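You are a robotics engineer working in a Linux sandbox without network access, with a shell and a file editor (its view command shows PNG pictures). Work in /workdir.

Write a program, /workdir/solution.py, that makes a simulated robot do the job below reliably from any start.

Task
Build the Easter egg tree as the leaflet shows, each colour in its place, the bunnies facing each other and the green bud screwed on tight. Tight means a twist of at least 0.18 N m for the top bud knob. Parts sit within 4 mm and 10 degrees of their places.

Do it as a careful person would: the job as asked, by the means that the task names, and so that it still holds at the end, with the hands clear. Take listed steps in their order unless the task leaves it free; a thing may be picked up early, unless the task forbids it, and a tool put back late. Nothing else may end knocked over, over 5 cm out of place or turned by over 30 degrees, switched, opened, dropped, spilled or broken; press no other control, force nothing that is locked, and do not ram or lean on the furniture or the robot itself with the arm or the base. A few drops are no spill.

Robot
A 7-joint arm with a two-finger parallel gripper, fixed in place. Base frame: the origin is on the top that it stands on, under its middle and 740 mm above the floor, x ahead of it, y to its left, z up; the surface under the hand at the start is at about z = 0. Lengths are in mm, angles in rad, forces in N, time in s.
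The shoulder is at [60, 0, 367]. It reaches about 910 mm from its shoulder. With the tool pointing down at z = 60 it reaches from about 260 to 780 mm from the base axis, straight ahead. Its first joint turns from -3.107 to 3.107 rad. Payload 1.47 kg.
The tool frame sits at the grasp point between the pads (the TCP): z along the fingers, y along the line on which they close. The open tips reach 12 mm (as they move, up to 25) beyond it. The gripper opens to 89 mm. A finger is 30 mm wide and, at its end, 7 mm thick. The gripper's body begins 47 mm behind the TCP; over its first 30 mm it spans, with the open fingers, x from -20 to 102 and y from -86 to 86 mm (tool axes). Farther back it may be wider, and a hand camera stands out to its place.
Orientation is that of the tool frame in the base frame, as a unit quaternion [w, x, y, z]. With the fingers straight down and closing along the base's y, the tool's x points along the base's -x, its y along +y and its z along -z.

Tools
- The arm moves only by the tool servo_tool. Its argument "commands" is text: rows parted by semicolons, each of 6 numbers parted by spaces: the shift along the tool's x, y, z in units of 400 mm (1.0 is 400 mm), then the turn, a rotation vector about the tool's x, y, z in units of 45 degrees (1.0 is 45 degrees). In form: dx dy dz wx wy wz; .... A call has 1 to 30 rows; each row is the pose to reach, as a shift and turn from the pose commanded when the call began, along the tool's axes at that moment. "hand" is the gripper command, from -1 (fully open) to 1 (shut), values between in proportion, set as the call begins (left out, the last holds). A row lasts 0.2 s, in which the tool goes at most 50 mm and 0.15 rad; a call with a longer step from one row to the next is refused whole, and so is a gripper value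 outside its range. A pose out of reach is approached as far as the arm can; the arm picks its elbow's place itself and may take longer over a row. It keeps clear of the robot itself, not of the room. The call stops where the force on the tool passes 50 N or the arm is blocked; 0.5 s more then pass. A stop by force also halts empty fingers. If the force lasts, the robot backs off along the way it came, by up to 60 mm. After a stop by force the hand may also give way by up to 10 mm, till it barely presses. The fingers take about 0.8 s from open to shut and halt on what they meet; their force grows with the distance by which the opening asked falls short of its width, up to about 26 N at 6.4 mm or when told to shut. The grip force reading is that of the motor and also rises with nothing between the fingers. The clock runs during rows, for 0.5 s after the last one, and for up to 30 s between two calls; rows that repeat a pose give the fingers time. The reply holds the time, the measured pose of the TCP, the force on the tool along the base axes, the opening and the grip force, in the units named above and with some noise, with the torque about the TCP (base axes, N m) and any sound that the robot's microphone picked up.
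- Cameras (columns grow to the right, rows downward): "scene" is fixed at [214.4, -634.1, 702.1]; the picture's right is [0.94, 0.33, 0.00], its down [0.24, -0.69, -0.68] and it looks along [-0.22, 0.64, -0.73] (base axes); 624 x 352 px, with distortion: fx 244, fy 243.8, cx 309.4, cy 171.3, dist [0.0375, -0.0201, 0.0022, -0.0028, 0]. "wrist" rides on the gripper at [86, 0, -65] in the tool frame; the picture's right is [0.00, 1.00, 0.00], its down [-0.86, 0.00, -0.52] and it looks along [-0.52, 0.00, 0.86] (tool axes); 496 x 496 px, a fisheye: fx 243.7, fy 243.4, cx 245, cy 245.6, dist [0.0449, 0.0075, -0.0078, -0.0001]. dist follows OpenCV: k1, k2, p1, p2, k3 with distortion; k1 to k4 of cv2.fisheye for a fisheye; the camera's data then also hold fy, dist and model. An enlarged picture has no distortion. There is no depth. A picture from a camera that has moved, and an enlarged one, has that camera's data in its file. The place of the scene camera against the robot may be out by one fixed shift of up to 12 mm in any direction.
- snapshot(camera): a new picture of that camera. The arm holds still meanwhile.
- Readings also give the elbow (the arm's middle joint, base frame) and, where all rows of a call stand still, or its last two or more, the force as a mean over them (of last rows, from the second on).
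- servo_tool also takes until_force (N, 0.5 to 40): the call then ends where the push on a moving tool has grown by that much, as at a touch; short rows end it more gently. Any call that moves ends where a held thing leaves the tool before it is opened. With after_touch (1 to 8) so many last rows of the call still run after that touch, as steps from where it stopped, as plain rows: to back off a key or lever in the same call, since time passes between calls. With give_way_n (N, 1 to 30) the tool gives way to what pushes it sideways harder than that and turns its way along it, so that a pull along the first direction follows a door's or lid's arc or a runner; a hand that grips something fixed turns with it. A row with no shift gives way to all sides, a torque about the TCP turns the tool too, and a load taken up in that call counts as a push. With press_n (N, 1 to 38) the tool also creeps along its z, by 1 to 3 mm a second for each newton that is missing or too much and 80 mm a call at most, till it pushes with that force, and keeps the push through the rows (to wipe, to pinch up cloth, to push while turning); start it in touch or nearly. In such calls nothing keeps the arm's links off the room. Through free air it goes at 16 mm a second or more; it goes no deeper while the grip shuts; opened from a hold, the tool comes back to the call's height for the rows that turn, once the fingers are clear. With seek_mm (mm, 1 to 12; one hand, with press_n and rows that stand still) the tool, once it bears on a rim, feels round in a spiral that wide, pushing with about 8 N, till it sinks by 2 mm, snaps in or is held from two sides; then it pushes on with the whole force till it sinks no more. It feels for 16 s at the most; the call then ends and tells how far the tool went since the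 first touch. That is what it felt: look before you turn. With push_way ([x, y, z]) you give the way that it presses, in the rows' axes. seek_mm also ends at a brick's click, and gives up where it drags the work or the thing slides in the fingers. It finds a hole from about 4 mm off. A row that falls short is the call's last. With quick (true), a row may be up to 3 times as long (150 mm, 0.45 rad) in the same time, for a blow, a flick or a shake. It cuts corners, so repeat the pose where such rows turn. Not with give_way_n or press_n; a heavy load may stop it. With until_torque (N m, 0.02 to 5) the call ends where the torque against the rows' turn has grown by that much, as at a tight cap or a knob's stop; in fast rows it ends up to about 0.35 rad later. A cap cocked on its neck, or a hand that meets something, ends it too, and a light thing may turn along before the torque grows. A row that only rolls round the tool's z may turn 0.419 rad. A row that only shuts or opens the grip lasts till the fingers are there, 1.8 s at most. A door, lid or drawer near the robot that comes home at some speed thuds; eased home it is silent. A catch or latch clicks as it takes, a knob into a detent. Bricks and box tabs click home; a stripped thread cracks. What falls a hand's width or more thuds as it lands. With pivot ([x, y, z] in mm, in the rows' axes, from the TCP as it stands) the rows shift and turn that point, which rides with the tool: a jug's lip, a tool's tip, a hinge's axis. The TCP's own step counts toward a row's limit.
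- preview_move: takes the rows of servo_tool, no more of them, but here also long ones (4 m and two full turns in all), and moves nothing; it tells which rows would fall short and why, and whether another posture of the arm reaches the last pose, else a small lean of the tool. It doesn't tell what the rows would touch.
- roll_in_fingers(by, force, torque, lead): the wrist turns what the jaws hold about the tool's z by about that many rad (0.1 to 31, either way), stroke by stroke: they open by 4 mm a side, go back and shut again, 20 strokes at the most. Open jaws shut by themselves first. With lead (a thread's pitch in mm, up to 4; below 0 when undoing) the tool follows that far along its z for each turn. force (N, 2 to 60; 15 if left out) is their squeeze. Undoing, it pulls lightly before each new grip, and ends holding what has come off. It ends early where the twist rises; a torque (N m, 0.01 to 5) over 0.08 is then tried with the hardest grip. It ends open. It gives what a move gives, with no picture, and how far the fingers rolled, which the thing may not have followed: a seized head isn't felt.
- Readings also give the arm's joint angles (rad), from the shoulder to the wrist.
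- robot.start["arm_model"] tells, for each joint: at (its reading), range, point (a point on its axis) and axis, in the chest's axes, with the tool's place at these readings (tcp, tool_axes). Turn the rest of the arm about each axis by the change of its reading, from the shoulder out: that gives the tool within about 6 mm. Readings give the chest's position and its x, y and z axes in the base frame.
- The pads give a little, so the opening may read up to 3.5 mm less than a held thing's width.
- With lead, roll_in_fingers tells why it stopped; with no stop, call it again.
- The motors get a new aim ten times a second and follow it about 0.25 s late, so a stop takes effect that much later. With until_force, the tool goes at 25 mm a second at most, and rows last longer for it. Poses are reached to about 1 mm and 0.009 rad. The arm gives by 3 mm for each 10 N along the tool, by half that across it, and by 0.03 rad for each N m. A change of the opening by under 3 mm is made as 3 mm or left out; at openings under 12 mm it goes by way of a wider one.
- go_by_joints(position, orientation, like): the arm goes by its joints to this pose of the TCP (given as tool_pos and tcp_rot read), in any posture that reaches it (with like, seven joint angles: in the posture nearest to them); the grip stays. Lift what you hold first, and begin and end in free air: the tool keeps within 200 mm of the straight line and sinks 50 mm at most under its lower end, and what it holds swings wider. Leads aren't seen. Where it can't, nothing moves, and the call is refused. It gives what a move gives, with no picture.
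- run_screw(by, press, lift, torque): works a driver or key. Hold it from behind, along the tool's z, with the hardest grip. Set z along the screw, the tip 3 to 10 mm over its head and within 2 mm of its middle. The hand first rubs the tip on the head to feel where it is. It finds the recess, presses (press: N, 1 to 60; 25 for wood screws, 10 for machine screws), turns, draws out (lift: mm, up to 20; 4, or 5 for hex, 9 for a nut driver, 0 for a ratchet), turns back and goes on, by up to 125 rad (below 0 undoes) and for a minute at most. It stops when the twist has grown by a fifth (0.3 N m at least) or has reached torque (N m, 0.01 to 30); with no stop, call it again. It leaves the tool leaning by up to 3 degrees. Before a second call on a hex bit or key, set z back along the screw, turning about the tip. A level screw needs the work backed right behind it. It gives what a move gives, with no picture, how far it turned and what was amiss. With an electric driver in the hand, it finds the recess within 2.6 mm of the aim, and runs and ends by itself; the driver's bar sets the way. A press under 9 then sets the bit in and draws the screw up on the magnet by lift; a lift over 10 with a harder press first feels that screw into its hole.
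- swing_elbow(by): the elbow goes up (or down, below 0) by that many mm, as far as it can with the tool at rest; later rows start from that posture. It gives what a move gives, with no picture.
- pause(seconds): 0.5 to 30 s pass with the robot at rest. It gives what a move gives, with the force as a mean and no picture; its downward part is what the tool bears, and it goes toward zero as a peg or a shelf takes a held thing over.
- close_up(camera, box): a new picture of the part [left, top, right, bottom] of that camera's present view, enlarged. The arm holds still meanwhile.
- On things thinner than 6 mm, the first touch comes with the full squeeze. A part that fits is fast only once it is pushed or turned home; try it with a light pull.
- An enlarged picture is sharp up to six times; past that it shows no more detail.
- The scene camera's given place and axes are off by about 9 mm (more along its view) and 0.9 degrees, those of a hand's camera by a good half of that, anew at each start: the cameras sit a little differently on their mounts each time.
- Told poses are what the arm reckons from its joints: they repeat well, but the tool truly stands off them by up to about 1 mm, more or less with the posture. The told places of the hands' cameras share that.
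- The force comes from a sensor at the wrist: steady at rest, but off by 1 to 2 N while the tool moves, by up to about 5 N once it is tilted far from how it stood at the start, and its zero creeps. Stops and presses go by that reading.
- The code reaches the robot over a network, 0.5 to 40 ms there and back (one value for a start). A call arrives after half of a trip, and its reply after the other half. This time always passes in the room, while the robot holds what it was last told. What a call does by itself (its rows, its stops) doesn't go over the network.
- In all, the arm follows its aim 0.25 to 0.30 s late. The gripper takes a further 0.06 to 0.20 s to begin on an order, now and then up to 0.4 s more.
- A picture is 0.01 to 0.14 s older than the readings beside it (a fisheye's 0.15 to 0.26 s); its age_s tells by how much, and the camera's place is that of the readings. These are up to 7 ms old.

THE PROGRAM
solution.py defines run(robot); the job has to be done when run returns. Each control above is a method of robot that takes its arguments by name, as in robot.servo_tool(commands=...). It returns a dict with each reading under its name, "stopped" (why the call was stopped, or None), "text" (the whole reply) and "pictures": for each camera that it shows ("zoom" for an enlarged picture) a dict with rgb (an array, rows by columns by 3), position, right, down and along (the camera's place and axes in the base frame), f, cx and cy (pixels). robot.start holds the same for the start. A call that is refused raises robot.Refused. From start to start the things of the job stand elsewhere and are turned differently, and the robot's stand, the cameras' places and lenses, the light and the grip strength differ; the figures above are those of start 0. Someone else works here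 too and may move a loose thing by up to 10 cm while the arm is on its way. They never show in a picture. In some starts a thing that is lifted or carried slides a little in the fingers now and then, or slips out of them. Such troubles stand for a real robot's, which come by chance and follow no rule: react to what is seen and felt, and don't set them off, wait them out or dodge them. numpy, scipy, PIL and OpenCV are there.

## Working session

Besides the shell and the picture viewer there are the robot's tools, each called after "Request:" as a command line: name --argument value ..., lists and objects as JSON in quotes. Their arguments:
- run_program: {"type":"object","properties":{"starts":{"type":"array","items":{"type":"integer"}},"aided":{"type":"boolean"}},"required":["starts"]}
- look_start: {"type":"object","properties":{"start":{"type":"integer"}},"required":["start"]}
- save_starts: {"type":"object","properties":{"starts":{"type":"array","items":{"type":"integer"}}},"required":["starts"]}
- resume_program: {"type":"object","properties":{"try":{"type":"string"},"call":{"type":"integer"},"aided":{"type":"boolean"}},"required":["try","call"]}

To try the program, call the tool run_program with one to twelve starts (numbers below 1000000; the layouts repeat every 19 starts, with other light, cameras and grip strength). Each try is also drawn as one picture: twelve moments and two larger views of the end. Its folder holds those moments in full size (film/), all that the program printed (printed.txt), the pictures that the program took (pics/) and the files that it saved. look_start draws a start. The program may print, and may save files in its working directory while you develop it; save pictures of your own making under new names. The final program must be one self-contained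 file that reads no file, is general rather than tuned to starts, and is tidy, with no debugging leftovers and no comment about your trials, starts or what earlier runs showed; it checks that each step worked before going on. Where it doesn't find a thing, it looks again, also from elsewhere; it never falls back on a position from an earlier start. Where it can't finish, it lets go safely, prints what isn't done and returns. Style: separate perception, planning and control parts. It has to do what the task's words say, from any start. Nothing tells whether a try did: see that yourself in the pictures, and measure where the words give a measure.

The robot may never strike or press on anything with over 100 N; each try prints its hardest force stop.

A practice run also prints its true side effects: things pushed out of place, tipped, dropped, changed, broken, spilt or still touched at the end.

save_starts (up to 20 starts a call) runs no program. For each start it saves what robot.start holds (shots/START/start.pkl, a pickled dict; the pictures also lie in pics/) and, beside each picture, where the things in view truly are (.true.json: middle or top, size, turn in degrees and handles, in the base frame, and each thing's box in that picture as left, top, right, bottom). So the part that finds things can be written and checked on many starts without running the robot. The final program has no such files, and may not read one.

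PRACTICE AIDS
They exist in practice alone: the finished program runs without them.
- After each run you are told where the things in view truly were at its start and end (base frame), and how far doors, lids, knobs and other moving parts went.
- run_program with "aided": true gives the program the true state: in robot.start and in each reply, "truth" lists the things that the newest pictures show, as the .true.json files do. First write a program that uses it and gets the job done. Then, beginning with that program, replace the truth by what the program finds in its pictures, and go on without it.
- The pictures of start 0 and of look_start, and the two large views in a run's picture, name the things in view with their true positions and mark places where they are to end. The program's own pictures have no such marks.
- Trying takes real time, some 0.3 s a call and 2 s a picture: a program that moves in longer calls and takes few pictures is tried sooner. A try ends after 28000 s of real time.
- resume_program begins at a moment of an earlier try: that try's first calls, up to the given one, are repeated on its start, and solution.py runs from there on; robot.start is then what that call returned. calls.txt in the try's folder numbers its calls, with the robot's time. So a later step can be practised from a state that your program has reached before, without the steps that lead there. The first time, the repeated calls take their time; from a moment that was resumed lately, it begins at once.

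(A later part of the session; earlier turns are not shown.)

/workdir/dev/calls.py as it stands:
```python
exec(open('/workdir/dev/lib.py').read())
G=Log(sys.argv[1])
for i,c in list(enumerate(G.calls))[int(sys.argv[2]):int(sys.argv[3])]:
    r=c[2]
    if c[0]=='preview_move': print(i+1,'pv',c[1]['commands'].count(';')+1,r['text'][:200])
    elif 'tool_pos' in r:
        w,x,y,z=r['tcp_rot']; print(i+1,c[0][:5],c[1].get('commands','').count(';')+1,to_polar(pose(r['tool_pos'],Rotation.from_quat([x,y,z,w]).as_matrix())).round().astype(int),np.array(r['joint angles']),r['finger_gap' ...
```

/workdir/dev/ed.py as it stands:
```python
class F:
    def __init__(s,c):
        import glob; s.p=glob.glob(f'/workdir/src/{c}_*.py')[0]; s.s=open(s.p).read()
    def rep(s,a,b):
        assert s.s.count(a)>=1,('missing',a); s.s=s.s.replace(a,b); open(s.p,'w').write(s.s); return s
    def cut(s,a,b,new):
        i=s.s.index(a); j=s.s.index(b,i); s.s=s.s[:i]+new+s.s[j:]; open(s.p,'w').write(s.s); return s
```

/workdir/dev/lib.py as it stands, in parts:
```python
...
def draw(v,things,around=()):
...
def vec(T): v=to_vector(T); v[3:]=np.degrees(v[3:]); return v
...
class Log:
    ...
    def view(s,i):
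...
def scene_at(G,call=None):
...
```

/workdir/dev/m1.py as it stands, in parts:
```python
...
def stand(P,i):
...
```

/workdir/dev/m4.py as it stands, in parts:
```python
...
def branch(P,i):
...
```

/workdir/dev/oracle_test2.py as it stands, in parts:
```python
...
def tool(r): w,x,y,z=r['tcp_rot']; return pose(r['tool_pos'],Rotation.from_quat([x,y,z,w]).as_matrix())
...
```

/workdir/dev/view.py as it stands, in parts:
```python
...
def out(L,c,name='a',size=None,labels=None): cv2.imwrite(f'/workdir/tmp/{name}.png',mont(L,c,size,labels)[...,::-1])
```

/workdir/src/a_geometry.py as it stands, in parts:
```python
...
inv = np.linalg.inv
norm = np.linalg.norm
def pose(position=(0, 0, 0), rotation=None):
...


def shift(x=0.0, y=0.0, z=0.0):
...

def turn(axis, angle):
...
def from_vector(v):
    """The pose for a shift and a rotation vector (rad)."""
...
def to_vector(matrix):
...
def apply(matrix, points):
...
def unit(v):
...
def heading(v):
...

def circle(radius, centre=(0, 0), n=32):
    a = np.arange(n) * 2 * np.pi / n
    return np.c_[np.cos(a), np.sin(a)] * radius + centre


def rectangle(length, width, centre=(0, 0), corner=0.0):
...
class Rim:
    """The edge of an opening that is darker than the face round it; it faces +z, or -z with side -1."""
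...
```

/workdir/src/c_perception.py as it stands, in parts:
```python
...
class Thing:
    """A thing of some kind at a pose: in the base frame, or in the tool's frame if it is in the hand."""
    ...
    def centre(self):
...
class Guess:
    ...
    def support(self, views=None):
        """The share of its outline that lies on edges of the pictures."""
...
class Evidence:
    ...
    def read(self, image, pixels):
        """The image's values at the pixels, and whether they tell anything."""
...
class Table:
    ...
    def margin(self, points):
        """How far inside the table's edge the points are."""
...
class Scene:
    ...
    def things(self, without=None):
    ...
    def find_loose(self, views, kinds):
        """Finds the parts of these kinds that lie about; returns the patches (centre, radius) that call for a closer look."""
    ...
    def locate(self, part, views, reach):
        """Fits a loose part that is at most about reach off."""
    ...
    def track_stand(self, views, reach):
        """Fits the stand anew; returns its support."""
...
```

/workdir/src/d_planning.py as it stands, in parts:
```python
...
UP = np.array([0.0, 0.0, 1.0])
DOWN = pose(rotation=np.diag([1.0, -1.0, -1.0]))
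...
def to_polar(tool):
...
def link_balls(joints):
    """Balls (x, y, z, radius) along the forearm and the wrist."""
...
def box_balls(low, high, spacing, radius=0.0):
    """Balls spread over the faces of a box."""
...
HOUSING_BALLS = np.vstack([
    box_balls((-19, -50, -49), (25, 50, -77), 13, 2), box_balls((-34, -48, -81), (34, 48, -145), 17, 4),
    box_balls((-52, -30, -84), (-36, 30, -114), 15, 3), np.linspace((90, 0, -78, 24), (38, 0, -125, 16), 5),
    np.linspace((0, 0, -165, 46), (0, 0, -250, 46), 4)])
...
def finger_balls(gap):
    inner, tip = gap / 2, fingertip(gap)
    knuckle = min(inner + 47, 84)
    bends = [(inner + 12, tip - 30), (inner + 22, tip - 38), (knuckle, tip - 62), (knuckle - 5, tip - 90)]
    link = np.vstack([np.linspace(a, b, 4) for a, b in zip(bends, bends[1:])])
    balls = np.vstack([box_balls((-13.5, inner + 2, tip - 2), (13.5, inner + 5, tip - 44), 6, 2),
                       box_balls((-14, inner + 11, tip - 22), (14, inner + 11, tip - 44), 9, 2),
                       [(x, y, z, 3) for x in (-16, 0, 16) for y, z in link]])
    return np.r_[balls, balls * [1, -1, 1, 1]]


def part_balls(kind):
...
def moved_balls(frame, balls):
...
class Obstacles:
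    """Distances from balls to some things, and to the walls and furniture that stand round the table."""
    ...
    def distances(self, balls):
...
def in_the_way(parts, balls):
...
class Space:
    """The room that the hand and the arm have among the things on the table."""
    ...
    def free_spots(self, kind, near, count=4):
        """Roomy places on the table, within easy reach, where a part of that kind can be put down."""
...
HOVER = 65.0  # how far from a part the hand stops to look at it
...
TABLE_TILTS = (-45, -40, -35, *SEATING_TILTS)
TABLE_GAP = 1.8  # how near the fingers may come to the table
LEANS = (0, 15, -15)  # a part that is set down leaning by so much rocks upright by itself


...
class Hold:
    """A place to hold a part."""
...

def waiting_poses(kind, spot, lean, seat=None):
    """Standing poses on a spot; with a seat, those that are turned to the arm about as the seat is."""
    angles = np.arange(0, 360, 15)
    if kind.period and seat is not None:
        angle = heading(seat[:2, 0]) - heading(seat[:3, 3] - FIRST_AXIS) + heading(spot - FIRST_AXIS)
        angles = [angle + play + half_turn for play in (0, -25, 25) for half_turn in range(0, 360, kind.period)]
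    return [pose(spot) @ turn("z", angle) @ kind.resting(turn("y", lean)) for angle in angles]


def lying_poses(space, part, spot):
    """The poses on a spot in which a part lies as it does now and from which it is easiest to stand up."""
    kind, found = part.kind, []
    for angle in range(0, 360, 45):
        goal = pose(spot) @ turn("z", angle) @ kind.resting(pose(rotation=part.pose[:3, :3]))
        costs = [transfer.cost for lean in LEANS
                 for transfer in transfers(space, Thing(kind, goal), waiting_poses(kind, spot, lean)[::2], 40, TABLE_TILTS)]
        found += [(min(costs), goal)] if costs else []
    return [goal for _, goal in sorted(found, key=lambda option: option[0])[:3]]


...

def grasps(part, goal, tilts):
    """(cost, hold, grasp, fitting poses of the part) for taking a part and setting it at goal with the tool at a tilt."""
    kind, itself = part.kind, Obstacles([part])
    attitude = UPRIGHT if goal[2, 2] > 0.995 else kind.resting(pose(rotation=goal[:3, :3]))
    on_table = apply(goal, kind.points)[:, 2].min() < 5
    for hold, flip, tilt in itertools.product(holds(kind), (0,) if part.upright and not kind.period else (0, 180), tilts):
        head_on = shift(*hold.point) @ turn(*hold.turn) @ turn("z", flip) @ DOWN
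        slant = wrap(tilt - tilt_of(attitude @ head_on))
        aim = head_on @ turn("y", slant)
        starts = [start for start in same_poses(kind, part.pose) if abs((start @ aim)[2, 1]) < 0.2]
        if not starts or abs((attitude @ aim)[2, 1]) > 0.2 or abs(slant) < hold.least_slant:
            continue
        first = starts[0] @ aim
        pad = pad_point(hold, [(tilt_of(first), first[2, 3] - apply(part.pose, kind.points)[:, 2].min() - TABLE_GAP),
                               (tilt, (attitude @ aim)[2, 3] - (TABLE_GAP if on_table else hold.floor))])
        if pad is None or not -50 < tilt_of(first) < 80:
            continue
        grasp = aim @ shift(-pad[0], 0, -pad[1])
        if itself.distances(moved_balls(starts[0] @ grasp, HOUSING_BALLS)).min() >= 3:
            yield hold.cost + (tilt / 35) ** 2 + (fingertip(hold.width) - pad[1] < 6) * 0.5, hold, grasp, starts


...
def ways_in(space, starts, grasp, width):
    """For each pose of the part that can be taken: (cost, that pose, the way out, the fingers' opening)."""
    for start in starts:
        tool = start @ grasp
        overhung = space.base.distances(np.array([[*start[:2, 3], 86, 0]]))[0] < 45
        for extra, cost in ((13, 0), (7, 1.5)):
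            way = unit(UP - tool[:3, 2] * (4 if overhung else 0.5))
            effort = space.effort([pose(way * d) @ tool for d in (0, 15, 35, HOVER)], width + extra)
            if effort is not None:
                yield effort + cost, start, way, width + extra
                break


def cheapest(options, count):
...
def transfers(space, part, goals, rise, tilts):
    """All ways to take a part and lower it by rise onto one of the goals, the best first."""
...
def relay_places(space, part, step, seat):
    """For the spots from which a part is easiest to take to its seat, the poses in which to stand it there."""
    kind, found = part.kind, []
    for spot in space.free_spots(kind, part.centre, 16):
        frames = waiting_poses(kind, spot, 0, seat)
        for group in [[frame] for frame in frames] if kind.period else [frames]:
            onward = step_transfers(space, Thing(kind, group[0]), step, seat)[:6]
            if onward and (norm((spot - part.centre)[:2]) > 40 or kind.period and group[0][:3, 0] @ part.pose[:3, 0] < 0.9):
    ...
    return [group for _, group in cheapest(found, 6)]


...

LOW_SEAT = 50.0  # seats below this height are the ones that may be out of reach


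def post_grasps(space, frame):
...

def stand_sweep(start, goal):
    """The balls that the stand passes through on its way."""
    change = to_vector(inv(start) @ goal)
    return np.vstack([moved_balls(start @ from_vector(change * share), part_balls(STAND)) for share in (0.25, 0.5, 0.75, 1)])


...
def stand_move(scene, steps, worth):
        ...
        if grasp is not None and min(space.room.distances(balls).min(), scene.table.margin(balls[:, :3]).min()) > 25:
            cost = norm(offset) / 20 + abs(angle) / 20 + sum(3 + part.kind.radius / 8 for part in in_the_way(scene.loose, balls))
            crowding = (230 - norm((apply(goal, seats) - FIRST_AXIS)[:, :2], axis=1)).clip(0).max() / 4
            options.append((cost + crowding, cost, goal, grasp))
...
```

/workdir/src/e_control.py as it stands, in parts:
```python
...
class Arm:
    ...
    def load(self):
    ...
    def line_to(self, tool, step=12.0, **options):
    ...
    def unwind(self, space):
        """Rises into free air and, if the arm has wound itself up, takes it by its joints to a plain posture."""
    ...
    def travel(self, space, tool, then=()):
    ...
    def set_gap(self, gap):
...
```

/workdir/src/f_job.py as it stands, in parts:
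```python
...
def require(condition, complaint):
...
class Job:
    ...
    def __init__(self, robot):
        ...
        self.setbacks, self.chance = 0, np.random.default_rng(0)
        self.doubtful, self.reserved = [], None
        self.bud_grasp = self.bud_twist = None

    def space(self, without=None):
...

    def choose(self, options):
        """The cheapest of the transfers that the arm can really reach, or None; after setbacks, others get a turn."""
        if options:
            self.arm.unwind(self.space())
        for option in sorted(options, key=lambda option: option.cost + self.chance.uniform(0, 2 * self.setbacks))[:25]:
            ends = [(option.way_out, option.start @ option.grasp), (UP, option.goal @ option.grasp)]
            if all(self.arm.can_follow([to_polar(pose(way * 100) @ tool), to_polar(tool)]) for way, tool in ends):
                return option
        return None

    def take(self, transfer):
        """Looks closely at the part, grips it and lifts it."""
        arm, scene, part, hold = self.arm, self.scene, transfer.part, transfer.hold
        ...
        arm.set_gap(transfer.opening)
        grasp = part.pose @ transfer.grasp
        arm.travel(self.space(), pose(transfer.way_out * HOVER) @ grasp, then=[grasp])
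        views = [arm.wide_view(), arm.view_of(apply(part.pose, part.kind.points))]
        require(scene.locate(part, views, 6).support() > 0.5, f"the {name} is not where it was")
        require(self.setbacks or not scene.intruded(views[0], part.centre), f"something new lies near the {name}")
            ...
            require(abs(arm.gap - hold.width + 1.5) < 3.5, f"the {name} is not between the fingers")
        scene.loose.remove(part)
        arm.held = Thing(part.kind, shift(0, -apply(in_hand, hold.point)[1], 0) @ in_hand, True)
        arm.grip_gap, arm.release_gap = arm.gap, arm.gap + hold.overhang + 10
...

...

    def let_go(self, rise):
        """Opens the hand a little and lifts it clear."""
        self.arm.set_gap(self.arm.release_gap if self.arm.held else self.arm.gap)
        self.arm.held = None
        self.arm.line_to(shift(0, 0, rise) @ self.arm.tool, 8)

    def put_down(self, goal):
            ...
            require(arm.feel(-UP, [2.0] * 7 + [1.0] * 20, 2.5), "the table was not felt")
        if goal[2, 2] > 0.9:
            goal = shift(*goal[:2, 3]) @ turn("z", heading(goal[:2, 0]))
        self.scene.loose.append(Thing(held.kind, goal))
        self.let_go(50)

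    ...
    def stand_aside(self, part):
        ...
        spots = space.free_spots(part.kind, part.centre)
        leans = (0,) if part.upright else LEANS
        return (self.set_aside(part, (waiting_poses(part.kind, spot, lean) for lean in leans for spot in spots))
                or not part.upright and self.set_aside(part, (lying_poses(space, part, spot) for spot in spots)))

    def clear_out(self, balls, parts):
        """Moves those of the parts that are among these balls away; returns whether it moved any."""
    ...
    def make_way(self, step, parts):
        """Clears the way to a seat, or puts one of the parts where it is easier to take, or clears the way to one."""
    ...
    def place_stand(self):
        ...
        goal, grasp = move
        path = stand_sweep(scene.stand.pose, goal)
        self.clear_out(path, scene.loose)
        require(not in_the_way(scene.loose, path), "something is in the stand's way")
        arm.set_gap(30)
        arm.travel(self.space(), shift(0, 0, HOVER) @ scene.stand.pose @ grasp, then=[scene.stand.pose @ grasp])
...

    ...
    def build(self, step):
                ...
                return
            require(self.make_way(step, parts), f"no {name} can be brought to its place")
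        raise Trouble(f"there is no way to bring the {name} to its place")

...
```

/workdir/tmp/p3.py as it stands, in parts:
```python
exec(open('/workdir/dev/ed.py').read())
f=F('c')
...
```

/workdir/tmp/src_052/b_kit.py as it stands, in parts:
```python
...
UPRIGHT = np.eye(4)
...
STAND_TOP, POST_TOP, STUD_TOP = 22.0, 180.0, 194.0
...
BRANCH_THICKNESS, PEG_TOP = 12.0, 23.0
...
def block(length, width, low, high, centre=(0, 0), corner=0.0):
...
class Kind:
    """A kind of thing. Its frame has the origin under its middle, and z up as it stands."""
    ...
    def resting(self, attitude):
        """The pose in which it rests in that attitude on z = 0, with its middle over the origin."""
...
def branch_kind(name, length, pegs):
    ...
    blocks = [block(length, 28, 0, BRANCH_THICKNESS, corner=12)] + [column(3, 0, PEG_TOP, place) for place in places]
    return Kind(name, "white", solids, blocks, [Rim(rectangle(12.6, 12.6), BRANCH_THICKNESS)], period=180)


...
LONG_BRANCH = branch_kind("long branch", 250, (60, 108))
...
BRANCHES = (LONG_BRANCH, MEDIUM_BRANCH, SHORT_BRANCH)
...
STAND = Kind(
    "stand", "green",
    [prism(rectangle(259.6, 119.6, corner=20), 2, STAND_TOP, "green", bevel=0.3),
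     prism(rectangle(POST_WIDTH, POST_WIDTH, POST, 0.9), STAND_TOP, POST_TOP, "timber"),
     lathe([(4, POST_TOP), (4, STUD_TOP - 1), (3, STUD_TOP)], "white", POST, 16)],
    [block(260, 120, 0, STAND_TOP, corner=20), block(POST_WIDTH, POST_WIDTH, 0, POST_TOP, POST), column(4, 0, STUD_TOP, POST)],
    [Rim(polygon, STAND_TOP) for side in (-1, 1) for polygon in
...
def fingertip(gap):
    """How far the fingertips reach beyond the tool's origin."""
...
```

```bash
cd /workdir; dev/n 055_start105 | cut -c1-130 | head -24; for s in 106 108 109 110; do dev/n 055_start$s | grep -v "roll_in\|feel 7"| cut -c1-140; done; ls runs/055_start107 2>&1
```

```text
== 055_start105
[73] CUT 12 of 14 [-1.3 -1.8  0.1  2.9  0.5  1.7 -0.6] !
[102] LOOKED mount [-2.  -4.8  2.7 -0.1 -0.1 -0.5] found 19 of 19 ['bud']
[102] MOVE STAND [31.1 31.1] -12.0 !
[144] SLID bud 1.5 mm 0.8 deg s0.82
[152] PUT DOWN bud
[323] plan short sleeve  c15.9 hold (0, 0, 15) [ 77 329  26  73  63] [-21 250  49 130  63] !
[377] TROUBLE in take a move was stopped: stopped in row 11: the force on the tool changed by as much as was asked; the commanded 
[442] LOOKED mount [-2.  -4.8  2.7 -0.1 -0.1 -0.5] found 14 of 14 ['bud']
[458] TROUBLE in take a move was stopped: stopped in row 11: the force on the tool changed by as much as was asked; the commanded 
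[526] CUT 18 of 20 [-0.9 -1.1 -0.7  2.9 -0.5  0.7 -0.2] !
[577] LOOKED mount [-2.  -4.8  2.7 -0.1 -0.1 -0.5] found 14 of 14 ['bud']
[594] TROUBLE in take a move was stopped: stopped in row 11: the force on the tool changed by as much as was asked; the commanded 
[695] LOOKED mount [-2.  -4.8  2.7 -0.1 -0.1 -0.5] found 14 of 14 ['bud']
[711] TROUBLE in take a move was stopped: stopped in row 11: the force on the tool changed by as much as was asked; the commanded 
[817] LOOKED mount [-2.  -4.8  2.7 -0.1 -0.1 -0.5] found 14 of 14 ['bud']
[831] TROUBLE in take a move was stopped: stopped in row 11: the force on the tool changed by as much as was asked; the commanded 
[900] CUT 18 of 20 [-0.9 -1.1 -0.7  2.9 -0.5  0.7 -0.1] !
[951] LOOKED mount [-2.  -4.8  2.7 -0.1 -0.1 -0.5] found 14 of 14 ['bud']
[968] TROUBLE in take a move was stopped: stopped in row 11: the force on the tool changed by as much as was asked; the commanded 
[1070] LOOKED mount [-2.  -4.8  2.7 -0.1 -0.1 -0.5] found 14 of 14 ['bud']
[1086] TROUBLE in take a move was stopped: stopped in row 11: the force on the tool changed by as much as was asked; the commanded
[1192] LOOKED mount [-2.  -4.8  2.7 -0.1 -0.1 -0.5] found 14 of 14 ['bud']
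[1209] TROUBLE in take a move was stopped: stopped in row 11: the force on the tool changed by as much as was asked; the commanded
== 055_start106
[99] LOOKED mount [ 0.8 -1.6  6.3  0.1  0.4  0.2] found 19 of 19 ['bud']
[257] plan short sleeve  c12.4 hold (0, 0, 15) [ 53 611  27 -83  63] [ 21 276  49 101  63] !
[283]  #104 track_stand stand [ 0.  -0.1 -0.4 -0.  -0.   0.1] s0.68 !
[510] ODD ["out of reach, approached as far as the arm can: row 3 (row 3: the arm would meet the robot's body; short by 8.0 mm and 0.07 rad)
[513] TROUBLE in command a move was refused: it found no way there; nothing moved
[581] SLID medium branch 8.8 mm 7.8 deg s0.88
[585] SLID medium branch 1.7 mm 1.6 deg s0.99
[601] SLID medium branch 2.0 mm 2.0 deg s0.99
[602] feel 9 True [368.8 108.3 183. ] [-3.1, 0.5, -1.6] !
[603] feel 11 True [370.2 109.  180.8] [-3.0, 0.5, -0.1] !
[603] TROUBLE in insert the medium branch is stuck on its way home
[610] SLID medium branch 2.5 mm 2.9 deg s0.87
[615] PUT DOWN medium branch
[669] LOOKED mount [ 0.8 -1.6  6.3  0.1  0.4  0.2] found 8 of 8 ['bud']
[880] PUT DOWN bud
[952] twist 0.303 grip 23.5
[1039] branch short branch [-0.6 -0.2 -0.1 -0.   0.5 -0.8] s0.69 !
== 055_start108
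[99] LOOKED mount [ 1.8 -1.4  6.   0.1 -0.1 -0.3] found 19 of 19 ['bud']
[262] plan short sleeve  c17.6 hold (0, 0, 15) [ 24 410  27 -69  63] [ -12  235   49 -113   63] !
[407] SLID pink egg 1.8 mm 3.8 deg s0.79
[488] SLID blue egg 2.8 mm 5.9 deg s0.82
[516] SLID long sleeve 1.3 mm 0.2 deg s0.87
[670] TROUBLE in command the long sleeve has slipped out of the hand
[736] LOOKED mount [ 1.8 -1.4  6.   0.1 -0.1 -0.3] found 5 of 5 ['bud', 'long sleeve']
[740] plan long sleeve LYING c13.2 hold (0, 0, np.float64(25.0)) [ 55 207  27 123  45] [ 49 279  29  84  45] !
[763] PUT DOWN long sleeve
[854] TROUBLE in command the bud has slipped out of the hand
[909] LOOKED mount [ 1.8 -1.4  6.   0.1 -0.1 -0.3] found 3 of 3 ['bud']
[935] PUT DOWN bud
[953] SLID bud 0.0 mm 0.1 deg s0.68
[963] PUT DOWN bud
[1041] twist 0.272 grip 27.9
[1059] twist 0.283 grip 28.2
[1080] twist 0.293 grip 28.5
[1150] branch short branch [-1.2 -0.5  0.1 -0.1  0.3 -1.1] s0.56 !
== 055_start109
[94] LOOKED mount [-2.6  2.5 -1.5  0.4 -0.1 -0.5] found 19 of 19 ['bud']
[94] MOVE STAND [44.  0.] 25.0 !
[155]  #74 locate tulip [-0. -0.  0. -0.  0. -0.] s0.00 !
[155] TROUBLE in take the tulip is not where it was
[197] LOOKED mount [-2.6  2.5 -1.5  0.4 -0.1 -0.5] found 17 of 18 ['bud']
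[249] SLID white bunny 0.1 mm 0.1 deg s0.66
[287] CUT 2 of 3 [-0.8  1.   0.   2.5 -2.2 -0.9 -0.3] !
[290] TROUBLE in command a move was refused: it found no way there; nothing moved
[347] plan short sleeve  c12.4 hold (0, 0, 15) [ 61 589  27 -91  63] [ 41 311  50 113  63] !
[355] ODD ['out of reach, approached as far as the arm can: row 3 (row 3: joint 6 at its end (1 is at the shoulder); short by 29.0 mm and 0.
[382] CUT 12 of 14 [ 0.1  0.8  0.2  1.8 -2.6 -1.5  0.5] !
[387] TROUBLE in command a move was refused: it found no way there; nothing moved
[512] SLID pink egg 2.4 mm 4.9 deg s0.87
[562] TROUBLE in build no blue egg is to be seen
[603] LOOKED mount [-2.6  2.5 -1.5  0.4 -0.1 -0.5] found 9 of 10 ['bud']
[603] TROUBLE in build no blue egg is to be seen
[685] LOOKED mount [-2.6  2.5 -1.5  0.4 -0.1 -0.5] found 10 of 10 ['bud']
[972] PUT DOWN bud
[1033] twist 0.260 grip 21.2
[1053] twist 0.277 grip 20.8
[1073] twist 0.280 grip 21.3
== 055_start110
[101] LOOKED mount [ 1.7 -5.8  4.6 -0.4 -0.2 -0. ] found 19 of 19 ['bud']
[239] SLID brown bunny 2.2 mm 1.1 deg s0.79
[262] plan short sleeve  c12.8 hold (0, 0, 15) [ 61 496  27 -92  63] [ 10 408  49 -88  63] !
[279] TROUBLE in command the short sleeve has slipped out of the hand
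[341] LOOKED mount [ 1.7 -5.8  4.6 -0.4 -0.2 -0. ] found 15 of 15 ['bud']
[371] PUT DOWN short sleeve
[375] plan short sleeve  c12.8 hold (0, 0, 15) [-27 345  27 117  63] [  9 407  48 -88  63] !
[378] CUT 8 of 14 [-1.6  0.2  0.5  3.  -1.2 -0.8  0. ] !
[380] CUT 2 of 8 [-1.4  0.7  0.3  2.2 -2.2 -0.9  0.3] !
[382] CUT 0 of 6 [-1.3  0.9  0.2  2.  -2.4 -1.1  0.4] !
[431] feel 9 True [463.2  67.8 117.8] [1.6, -1.0, -1.2] !
[432] feel 11 True [463.3  67.8  49.3] [1.4, -1.1, 0.5] !
[468]  #194 track_stand stand [-2.5  0.6  0.2 -0.  -0.  -0.2] s0.94 !
[648] CUT 11 of 12 [ 0.8  0.7 -0.5  1.5  2.8 -1.3 -0.9] !
[671] feel 9 False [465.4  62.2 107.3] [-3.4, 1.2, 8.4] !
[705] TROUBLE in command a move was refused: it found no way there; nothing moved
[706] TROUBLE in command a move was refused: it found no way there; nothing moved
[784] TROUBLE in command a move was refused: it found no way there; nothing moved
[905] PUT DOWN bud
[970] twist 0.317 grip 25.0
ls: cannot access 'runs/055_start107': No such file or directory
```

```bash
cd /workdir; grep "^\[3[5-7][0-9]\]" runs/055_start105/notes.txt | cut -c1-120 | tail -5; python3 dev/calls.py 055_start105 371 378 | cut -c1-130; grep "plan long branch" runs/055_start105/notes.txt | cut -c1-110;  for c in 457 593 710; do python3 dev/calls.py 055_start105 $((c-1)) $c | cut -c1-130; done; cat dev/show.py; python3 - <<'E'
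import pickle
L=pickle.load(open('/workdir/runs/055_start105/log.pkl','rb'))
print([(i,p['call']) for i,p in enumerate(L['pics']) if 370<p['call']<380 or 450<p['call']<460])
E
```

```text
[360] BUILT short sleeve 
[364] plan long branch  c11.9 hold (40, 0, 7.5) [ 14 301  30 -24 -25] [-27 252  75 -74 -25] 
[368] swing_elbow None [361.1  71.6  93.9]  
[370]  #130 locate long branch [-1.1 -0.2 -0.1  0.   0.2 -0. ] s0.99 
[377] TROUBLE in take a move was stopped: stopped in row 11: the force on the tool changed by as much as was asked; the 
372 servo 4 [ 13 308  82 -22 -25   0] [-2.42 -0.38  2.61  2.44  0.45  0.85 -0.04] 41.5 [-0.2, 0.1, 1.0] 
373 servo 4 [ 14 307  80 -23 -26   0] [-2.42 -0.39  2.61  2.43  0.45  0.86 -0.04] 41.5 [-0.4, 0.0, 0.8] 
374 servo 4 [ 14 307  82 -23 -25   0] [-2.42 -0.38  2.6   2.44  0.45  0.85 -0.03] 41.5 [-0.1, 0.0, 0.6] 
375 servo 13 [ 14 303  39 -23 -25   0] [-2.4  -0.53  2.63  2.42  0.61  0.78 -0.15] 41.5 [-0.2, 0.4, 1.6] stopped in row 11: the fo
376 servo 3 [ 14 302  39 -23 -25   0] [-2.4  -0.53  2.63  2.42  0.61  0.78 -0.15] 41.5 [-0.4, 0.1, 0.8] 
377 servo 14 [ 13 309  94 -22 -25   0] [-2.31 -0.36  2.49  2.44  0.47  0.9  -0.06] 41.5 [-0.1, -0.2, 0.6] 
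378 pv 6 every row is in reach
[364] plan long branch  c11.9 hold (40, 0, 7.5) [ 14 301  30 -24 -25] [-27 252  75 -74 -25] 
[446] plan long branch  c10.7 hold (40, 0, 7.5) [ 14 301  30 -23 -25] [-28 252  74 -74 -25] 
[581] plan long branch  c11.2 hold (40, 0, 7.5) [ 14 301  30 -23 -25] [-27 251  75 -74 -25] 
[699] plan long branch  c11.2 hold (40, 0, 7.5) [ 14 301  29 -23 -25] [-28 252  74 -74 -25] 
[821] plan long branch  c11.5 hold (40, 0, 7.5) [ 14 301  29 -24 -25] [-10 242  74  88 -25] 
[955] plan long branch  c11.5 hold (40, 0, 7.5) [ 14 301  29 -24 -25] [ -9 242  75  88 -25] 
[1074] plan long branch  c11.2 hold (40, 0, 7.5) [ 14 301  29 -23 -25] [-28 252  75 -74 -25] 
[1196] plan long branch  c10.8 hold (40, 0, 7.5) [ 14 301  29 -24 -25] [-28 252  74 -74 -25] 
457 servo 3 [ 14 302  39 -23 -25   0] [-0.47  0.54  0.56  2.44 -0.27  0.68  0.5 ] 40.9 [-0.2, 0.1, 1.3] 
593 servo 3 [ 14 302  39 -24 -25   0] [-0.    0.45  0.16  2.45  0.11  0.66  0.22] 41.5 [-0.3, 0.0, 1.5] 
710 servo 3 [ 14 302  39 -23 -25   0] [0.17 0.45 0.01 2.45 0.22 0.67 0.13] 41.2 [-1.1, 0.5, 1.9] 
"""show.py RUN [-sSIZE] [-cCOLS] fit[:last] | pN ..."""
exec(open('/workdir/dev/lib.py').read())
G=Log(sys.argv[1]); ims=[]; lab=[]; size=400; cols=4
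for a in sys.argv[2:]:
    if a[:2]=='-s': size=int(a[2:])
    elif a[:2]=='-c': cols=int(a[2:])
    elif a[0]=='p': ims.append(G.view(int(a[1:])).picture['rgb']); lab.append(a)
    else:
        n,_,k=a.partition(':'); x=G.show(int(n),int(k or 2)); ims+=x; lab+=['#'+n]*len(x)
out(ims,min(cols,len(ims)),'a',size,lab)
[(138, 451), (139, 452)]
```

```bash
cd /workdir; cat > tmp/q.py <<'E'
exec(open('/workdir/dev/lib.py').read())
G=Log('055_start105'); s=scene_at(G,360)
idx=[i for i,p in enumerate(G.L['pics']) if p['call'] in (369,370)]
ims=[draw(G.view(i),s.things()) for i in idx]
rep=G.calls[374][2]; w,x,y,z=rep['tcp_rot']; T=pose(np.array(rep['tool_pos'])+G.L['states'][360]['offset'],Rotation.from_quat([x,y,z,w]).as_matrix())
for t in s.things()+[s.base]:
    o=Obstacles([t]); d=[o.distances(moved_balls(T,b)).min() for b in (finger_balls(41),HOUSING_BALLS)]+[o.distances(link_balls(np.array(rep['joint angles']))).min()]
    if min(d)<40: print(t.kind.name,t.centre,np.array(d))
print(T[:3,3],rep['contact_force'],rep['ft_torque'],G.calls[373][2]['ft_torque'],G.calls[375][2]['ft_torque'],G.calls[375][2]['contact_force'])
for c in (455,591,708,828,965): r=G.calls[c][2]; print(r['tool_pos'],r['contact_force'],r['ft_torque'],G.calls[c-1][2]['ft_torque'],r['stopped'] and r['stopped'][:20])
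out(ims,2,'a',600)
E
python3 tmp/q.py
```

```text
leaflet [581.79 170.01 134.41] [60.   20.22 60.  ]
stand [271.57 -73.76  98.21] [ 2.2  58.51 60.  ]
long branch [313.84  80.22  10.05] [ 6.65 41.8  60.  ]
[353.18  73.61  38.69] [-0.2, 0.4, 1.6] [-0.05, -0.1, 0.04] [0.01, -0.07, 0.02] [-0.01, -0.07, 0.02] [-0.4, 0.1, 0.8]
[352.9, 74.0, 38.9] [-0.4, -0.2, 1.8] [-0.02, -0.14, 0.03] [-0.04, -0.16, 0.03] stopped in row 11: t
[352.7, 73.8, 38.8] [-0.4, -0.3, 1.6] [-0.02, -0.16, 0.02] [0.02, -0.16, 0.01] stopped in row 11: t
[353.1, 73.7, 38.7] [-0.6, 0.2, 1.1] [-0.01, -0.15, 0.03] [-0.02, -0.13, 0.03] stopped in row 11: t
[353.2, 73.5, 39.0] [-0.5, -0.5, 1.6] [0.07, -0.17, -0.01] [0.05, -0.12, 0.01] stopped in row 11: t
[352.9, 73.0, 39.3] [-0.7, -0.2, 0.8] [0.0, -0.15, 0.02] [0.06, -0.18, -0.01] stopped in row 11: t
```

View /workdir/tmp/a.png

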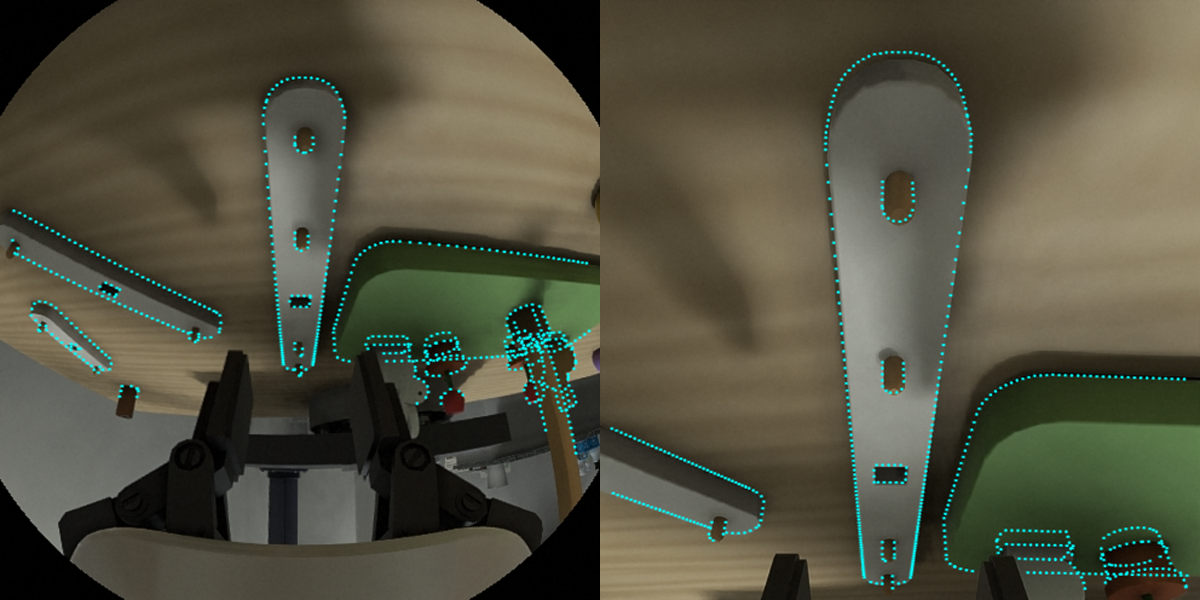

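```bash
cd /workdir; cat > tmp/q.py <<'E'
exec(open('/workdir/dev/lib.py').read())
G=Log('055_start105'); s=scene_at(G,360)
idx=[i for i,p in enumerate(G.L['pics']) if p['call'] in (369,370)]
V=[G.view(i) for i in idx]; p0=s.stand.pose.copy()
br=[t for t in s.loose if t.kind is LONG_BRANCH][0]; s.locate(br,V,6)
print(s.track_stand(V,4), vec(inv(p0)@s.stand.pose))
off=V[0].tool[:3,3]-np.array(G.calls[367][2]['tool_pos']); print(off)
rep=G.calls[374][2]; w,x,y,z=rep['tcp_rot']; T=pose(np.array(rep['tool_pos'])+off,Rotation.from_quat([x,y,z,w]).as_matrix())
edge=np.c_[np.full(81,-130),np.linspace(-40,40,81),np.full(81,22)]
for P in (p0,s.stand.pose):
    L=apply(inv(T)@P,edge); L=L[abs(L[:,0])<20][::5]; print(np.c_[L[:,0],abs(L[:,1])-41.5/2,fingertip(41.5)-L[:,2]].T)
E
python3 tmp/q.py; python3 - <<'E'
import pickle
L=pickle.load(open('/workdir/runs/055_start105/log.pkl','rb'))
print([(i,p['call']) for i,p in enumerate(L['pics']) if 60<p['call']<102 and p.get('model')!='fisheye'])
E
```

```text
0.9595375722543352 [ 0.63 -0.72 -0.37  0.08  0.06 -0.24]
[-0.31  0.43 -0.04]
[[-19.87 -15.36 -10.84  -6.33]
 [  8.94   9.14   9.33   9.53]
 [ -3.52  -1.37   0.77   2.91]]
[[-20.   -15.49 -10.98  -6.47]
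 [  9.67   9.89  10.11  10.33]
 [ -3.81  -1.66   0.49   2.64]]
[(32, 63), (33, 64), (35, 71), (36, 72), (38, 78), (39, 79), (41, 84), (43, 89), (45, 95), (47, 101)]
```

```bash
cd /workdir; cat > tmp/q.py <<'E'
exec(open('/workdir/dev/lib.py').read())
G=Log('055_start105'); s=scene_at(G,360)
idx=[i for i,p in enumerate(G.L['pics']) if p['call'] in (369,370)]
V=[G.view(i) for i in idx]; p0=s.stand.pose.copy()
br=[t for t in s.loose if t.kind is LONG_BRANCH][0]; s.locate(br,V,6); s.track_stand(V,4)
off=V[0].tool[:3,3]-np.array(G.calls[367][2]['tool_pos'])
rep=G.calls[374][2]; w,x,y,z=rep['tcp_rot']; T=pose(np.array(rep['tool_pos'])+off,Rotation.from_quat([x,y,z,w]).as_matrix())
edge=np.c_[np.full(161,-130),np.linspace(-40,40,161),np.full(161,22)]
L=apply(inv(T)@s.stand.pose,np.r_[edge,np.c_[rectangle(260,120,corner=20),np.full(28,22)]]); L=L[(abs(L[:,0])<22)&(abs(L[:,1])<60)]; L=L[np.argsort(L[:,0])][::3]; print(np.c_[L[:,0],abs(L[:,1])-41.5/2,fingertip(41.5)-L[:,2]].T)
ims=[G.view(i).picture['rgb'] for i in (33,36)]+[V[0].picture['rgb'][270:440,270:440]]
out([np.clip(im*2.2,0,255).astype(np.uint8) for im in ims],3,'a',420)
E
python3 tmp/q.py
```

```text
[[-21.8  -20.45 -19.1  -17.74 -16.39 -15.04 -13.69 -12.33 -10.98  -9.63  -8.27  -6.92  -5.57  -4.22   0.88  11.49]
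 [  9.59   9.65   9.72   9.78   9.85   9.91   9.98  10.04  10.11  10.17  10.24  10.3   10.37  10.43  11.36  21.2 ]
 [ -4.67  -4.02  -3.38  -2.73  -2.09  -1.44  -0.8   -0.15   0.49   1.13   1.78   2.42   3.07   3.71   6.14  11.13]]
```

View /workdir/tmp/a.png

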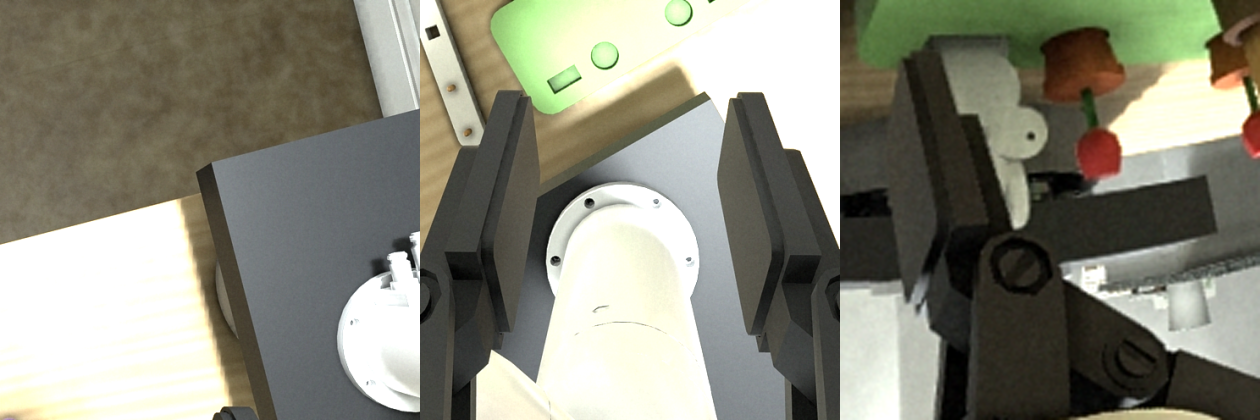

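```bash
cd /workdir; python3 - <<'E'
exec(open('/workdir/dev/ed.py').read())
b=F('b')
b.rep('''    return Kind(name, "white", solids, blocks, [Rim(rectangle(12.6, 12.6), BRANCH_THICKNESS)], period=180)
''','''    rims = [Rim(rectangle(12.6, 12.6), BRANCH_THICKNESS), Rim(rectangle(12.6, 12.6), 0, -1)]
    return Kind(name, "white", solids, blocks, rims, period=180, lying=[turn("x", 90), turn("x", 137.5)])
''')
b.rep('[block(260, 120, 0, STAND_TOP, corner=20), block(','[block(260, 120, 0, STAND_TOP, corner=4), block(')
d=F('d')
d.rep('''    bends = [(inner + 12, tip - 30), (inner + 22, tip - 38),''','''    bends = [(inner + 12, tip - 30), (inner + 22, tip - 38),''')
d.rep('''                       box_balls((-14, inner + 11, tip - 22), (14, inner + 11, tip - 44), 9, 2),
''','''                       box_balls((-14, inner + 11, tip - 22), (14, inner + 11, tip - 44), 9, 2),
                       [(x, inner + 5 + back / 3, tip - back, 2) for x in (-14, -7, 0, 7, 14) for back in (9, 15)],
''')
d.rep('''LEANS = (0, 15, -15)  # a part that is set down leaning by so much rocks upright by itself
''','')
d.rep('''def waiting_poses(kind, spot, lean, seat=None):''','''def leans(part):
    """The attitudes in which a part may be set down: from each it rocks or falls upright by itself."""
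    if part.upright:
        return [UPRIGHT]
    if part.kind in BRANCHES:
        return [turn("x", 52 * np.sign(part.pose[2, 1]))]
    return [turn("y", angle) for angle in (0, 15, -15)]


def settled(kind, frame):
    """Where a part ends that is let go on the table: if it only leans, it tips upright about its lowest point."""
    if frame[2, 2] < (0.5 if kind in BRANCHES else 0.9):
        return frame
    pivot, upright = kind.points[apply(frame, kind.points)[:, 2].argmin()], turn("z", heading(frame[:2, 0]))
    return shift(*(apply(frame, pivot) - apply(upright, pivot))[:2]) @ upright


def waiting_poses(kind, spot, lean, seat=None):''')
d.rep('kind.resting(turn("y", lean)) for angle in angles]','kind.resting(lean) for angle in angles]')
d.rep('for lean in LEANS\n','for lean in leans(part)\n')
d.rep('waiting_poses(kind, spot, 0, seat)','waiting_poses(kind, spot, UPRIGHT, seat)')
d.rep('''def grasps(part, goal, tilts):
    """(cost, hold, grasp, fitting poses of the part) for taking a part and setting it at goal with the tool at a tilt."""
    kind, itself = part.kind, Obstacles([part])
''','''def face_grasps(branch):
    """Like grasps, for a branch on its edge or its back: the fingers come over its upper edge, between the pegs."""
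    side, pegs = np.sign(branch.pose[2, 1]), np.array([solid.centre[0] for solid in branch.kind.solids[1:]])
    for x, flip in itertools.product((0, -30, 30, -84, 84), (0, 180)):
        if abs(pegs - x).min() > 22 and abs(x) < pegs.max():
            hold = Hold((x, 3 * side, BRANCH_THICKNESS / 2), BRANCH_THICKNESS, 0)
            head_on = shift(*hold.point) @ turn("x", -90 * side) @ turn("z", flip) @ DOWN
            yield abs(x) / 30, hold, head_on @ shift(0, 0, -fingertip(hold.width)), [branch.pose]


def grasps(part, goal, tilts):
    """(cost, hold, grasp, fitting poses of the part) for taking a part and setting it at goal with the tool at a tilt."""
    kind, itself = part.kind, Obstacles([part])
    if kind in BRANCHES and not part.upright:
        yield from face_grasps(part) if goal[2, 2] < 0.9 else ()
        return
''')
d.rep('''        for extra, cost in ((13, 0), (7, 1.5)):
            way = unit(UP - tool[:3, 2] * (4 if overhung else 0.5))
''','''        way = unit(UP - tool[:3, 2] * (20 if abs(tool[2, 1]) > 0.3 else 4 if overhung else 0.5))
        for extra, cost in ((13, 0), (7, 1.5)):
''')
d.rep('''def stand_sweep(start, goal):
    """The balls that the stand passes through on its way."""
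    change = to_vector(inv(start) @ goal)
    return np.vstack([moved_balls(start @ from_vector(change * share), part_balls(STAND)) for share in (0.25, 0.5, 0.75, 1)])
''','''def stand_sweep(start, goal, margin=0.0):
    """The balls that the stand passes through on its way, grown by margin."""
    change, balls = to_vector(inv(start) @ goal), part_balls(STAND) + [0, 0, 0, margin]
    return np.vstack([moved_balls(start @ from_vector(change * share), balls) for share in (0.25, 0.5, 0.75, 1)])
''')
d.rep('''            cost = norm(offset) / 20 + abs(angle) / 20 + sum(3 + part.kind.radius / 8 for part in in_the_way(scene.loose, balls))
''','''            crowded = in_the_way(scene.loose, stand_sweep(start, goal, FINGER_ROOM))
            cost = norm(offset) / 20 + abs(angle) / 20 + sum(3 + part.kind.radius / 8 for part in crowded)
''')
d.rep('''LOW_SEAT = 50.0  # seats below this height are the ones that may be out of reach
''','''LOW_SEAT = 50.0  # seats below this height are the ones that may be out of reach
FINGER_ROOM = 15.0  # what is kept free round the stand, so that the parts next to it can still be taken
''')
f=F('f')
f.rep('''        path = stand_sweep(scene.stand.pose, goal)
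        self.clear_out(path, scene.loose)
        require(not in_the_way(scene.loose, path), "something is in the stand's way")
''','''        self.clear_out(stand_sweep(scene.stand.pose, goal, FINGER_ROOM), scene.loose)
        require(not in_the_way(scene.loose, stand_sweep(scene.stand.pose, goal)), "something is in the stand's way")
''')
f.rep('''        leans = (0,) if part.upright else LEANS
''','').rep('for lean in leans for spot','for lean in leans(part) for spot')
f.rep('''    def let_go(self, rise):
        """Opens the hand a little and lifts it clear."""
        self.arm.set_gap(self.arm.release_gap if self.arm.held else self.arm.gap)
        self.arm.held = None
        self.arm.line_to(shift(0, 0, rise) @ self.arm.tool, 8)
''','''    def let_go(self, distance):
        """Opens the hand a little and lifts it clear; if one finger lies under the part, it draws back instead."""
        arm = self.arm
        arm.set_gap(arm.release_gap if arm.held else arm.gap)
        arm.held, way = None, -arm.tool[:3, 2] if abs(arm.tool[2, 1]) > 0.3 else UP
        arm.line_to(pose(way * distance) @ arm.tool, 8)
''')
f.rep('''        if goal[2, 2] > 0.9:
            goal = shift(*goal[:2, 3]) @ turn("z", heading(goal[:2, 0]))
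        self.scene.loose.append(Thing(held.kind, goal))
''','''        self.scene.loose.append(Thing(held.kind, settled(held.kind, goal)))
''')
f.cut('    def choose(self, options):','            ends = [','''    def choose(self, options):
        """The cheapest of the transfers that the arm can really reach, or None; after setbacks, others get a turn."""

        def failures(option):
            return sum(alike(option.start @ option.grasp, pick) for pick in self.failed_picks)

        options = [(option.cost + 4 * count + self.chance.uniform(0, 2 * self.setbacks), option)
                   for option in options if (count := failures(option)) < 2]
        if options:
            self.arm.unwind(self.space())
        for _, option in cheapest(options, 25):
''')
f.rep('''        grasp = part.pose @ transfer.grasp
        arm.travel(self.space(), pose(transfer.way_out * HOVER) @ grasp, then=[grasp])
''','''        grasp = part.pose @ transfer.grasp
        self.failed_picks.append(grasp)
        arm.travel(self.space(), pose(transfer.way_out * HOVER) @ grasp, then=[grasp])
''').rep('''        scene.loose.remove(part)
''','''        self.failed_picks.pop()
        scene.loose.remove(part)
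''')
f.rep('''        self.doubtful, self.reserved = [], None
''','''        self.doubtful, self.failed_picks, self.reserved = [], [], None
''')
f.rep('''            require(self.make_way(step, parts), f"no {name} can be brought to its place")
''','''            if not self.make_way(step, parts):
                require(self.failed_picks, f"no {name} can be brought to its place")
                self.failed_picks.clear()
''')
F('a').rep('''def circle(radius''','''def alike(a, b):
    """Whether two poses are about the same."""
    change = to_vector(inv(a) @ b)
    return norm(change[:3]) < 10 and np.degrees(norm(change[3:])) < 10


def circle(radius''')
E
grep -n "LEANS" src/*.py; cat dev/h_drop.py; cat > tmp/q.py <<'E'
exec(open('/workdir/dev/lib.py').read())
G=Log('054_start104'); s=scene_at(G,421)
f=[f for f in G.fits if 367<f['call']<=421 and f['who']=='find_loose'][0]
V=[G.view(i) for i,p in enumerate(G.L['pics']) if 367<p['call']<=421]; print(len(V))
loc=s.locate
def spy(p,v,x):
    g=loc(p,v,x)
    if p.kind in BRANCHES: print('   ',p.kind.name,p.centre,p.pose[2,:3],round(heading(p.pose[:2,0])),round(g.support(),2))
    return g
s.locate=spy
t=time.time(); r=s.find_loose(V,[x.kind for x in s.steps if x not in s.built]); print(time.time()-t,r,len(s.loose))
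p=[t for t in s.loose if t.kind is LONG_BRANCH][0]; print(p.centre,p.pose)
sp=Space(s.things(p),s.table); t=time.time()
for spot in sp.free_spots(p.kind,p.centre):
    T=transfers(sp,p,waiting_poses(p.kind,spot,leans(p)[0]),40,TABLE_TILTS); print(spot,len(T),time.time()-t)
    for x in T[:2]: print('  ',round(x.cost,1),x.hold.point,to_polar(x.start@x.grasp),to_polar(x.goal@x.grasp),x.opening,moved_balls(x.goal@x.grasp,finger_balls(22))[:,2].min()-2, settled(p.kind,x.goal)[:3,3]-x.goal[:3,3])
E
python3 tmp/q.py
```

```text
DROPS = [('blue egg', 65), ('long sleeve', 65), ('white bunny', 65), ('short sleeve', 70), ('brown bunny', -45), ('purple egg', 60), ('tulip', 70)]
def DEV_HOOK(job):
    job.look_round(); arm, scene = job.arm, job.scene; job.setbacks = 1
    for name, tilt in DROPS:
        try:
            part = next(p for p in scene.loose if p.kind.name == name and not hasattr(p, 'dropped')); space = job.space(part)
            spots = space.free_spots(part.kind, part.centre); spots = sorted(spots, key=lambda s: -min(space.room.table.margin(s), 200))
            t = job.choose(transfers(space, part, waiting_poses(part.kind, spots[0], 0), 40, (0, -25) if tilt > 0 else (45,))); job.take(t)
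            p = to_polar(t.goal @ t.grasp); p[2] = 46; p[4] = 65 if tilt > 0 else -30
            for spin in (p[3], 0, 90, -90):
                p[3] = spin
                if arm.try_travel(job.space(), from_polar(p)): break
            held = arm.held; arm.held = None; arm.set_gap(arm.gap + 12); arm.line_to(shift(0, 0, 60) @ arm.tool)
            p = Thing(held.kind, t.goal); p.dropped = 1; scene.loose.append(p); note('DROPPED', name, t.goal[:3, 3], 'from', arm.tool[2, 3])
        except Exception as e: note('dropfail', name, repr(e))
    job.SETBACKS_IN_A_ROW = 4; job.setbacks = 0
    job.run()
21
    long branch [370.73 395.8    9.53] [ 0.01  0.66 -0.75] -51 0.93
    long branch [369.15 394.26  14.74] [0.01 0.97 0.23] -51 0.75
    long branch [377.15 400.84  13.78] [-0.02  0.97 -0.22] 129 0.83
    long branch [374.44 400.23  10.67] [-0. -0.  1.] 131 0.47
    long branch [377.53 401.54   9.19] [ 0.01  0.96 -0.29] 129 0.84
    medium branch [265.29 526.18  10.33] [0. 0. 1.] 6 0.73
    medium branch [264.98 528.33   3.22] [-0.01  0.75 -0.67] -174 0.72
    medium branch [265.83 520.76   7.52] [-0.    0.98  0.22] 6 0.71
    medium branch [264.67 530.27   7.5 ] [-0.01  0.98 -0.21] -174 0.75
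    medium branch [265.19 522.12   6.96] [-0.02  0.48 -0.88] 6 0.87
    short branch [221.15 653.55   9.61] [-0. -0.  1.] 112 0.81
    short branch [225.69 652.61   5.12] [-0.02  0.83 -0.56] 112 0.8
    short branch [218.31 650.57   7.27] [ 0.05  0.52 -0.85] -69 0.84
    short branch [212.97 646.98  16.08] [0.1  0.98 0.17] -69 0.45
    short branch [224.21 648.37  15.58] [-0.03  0.98 -0.2 ] 112 0.61
12.669981002807617 [(array([370.73, 395.8 ,   9.53]), np.float64(125.49027850793861))] 14
[370.73 395.8    9.53] [[  0.63  -0.59  -0.51 376.55]
 [ -0.78  -0.47  -0.42 400.63]
 [  0.01   0.66  -0.75  18.19]
 [  0.     0.     0.     1.  ]]
```

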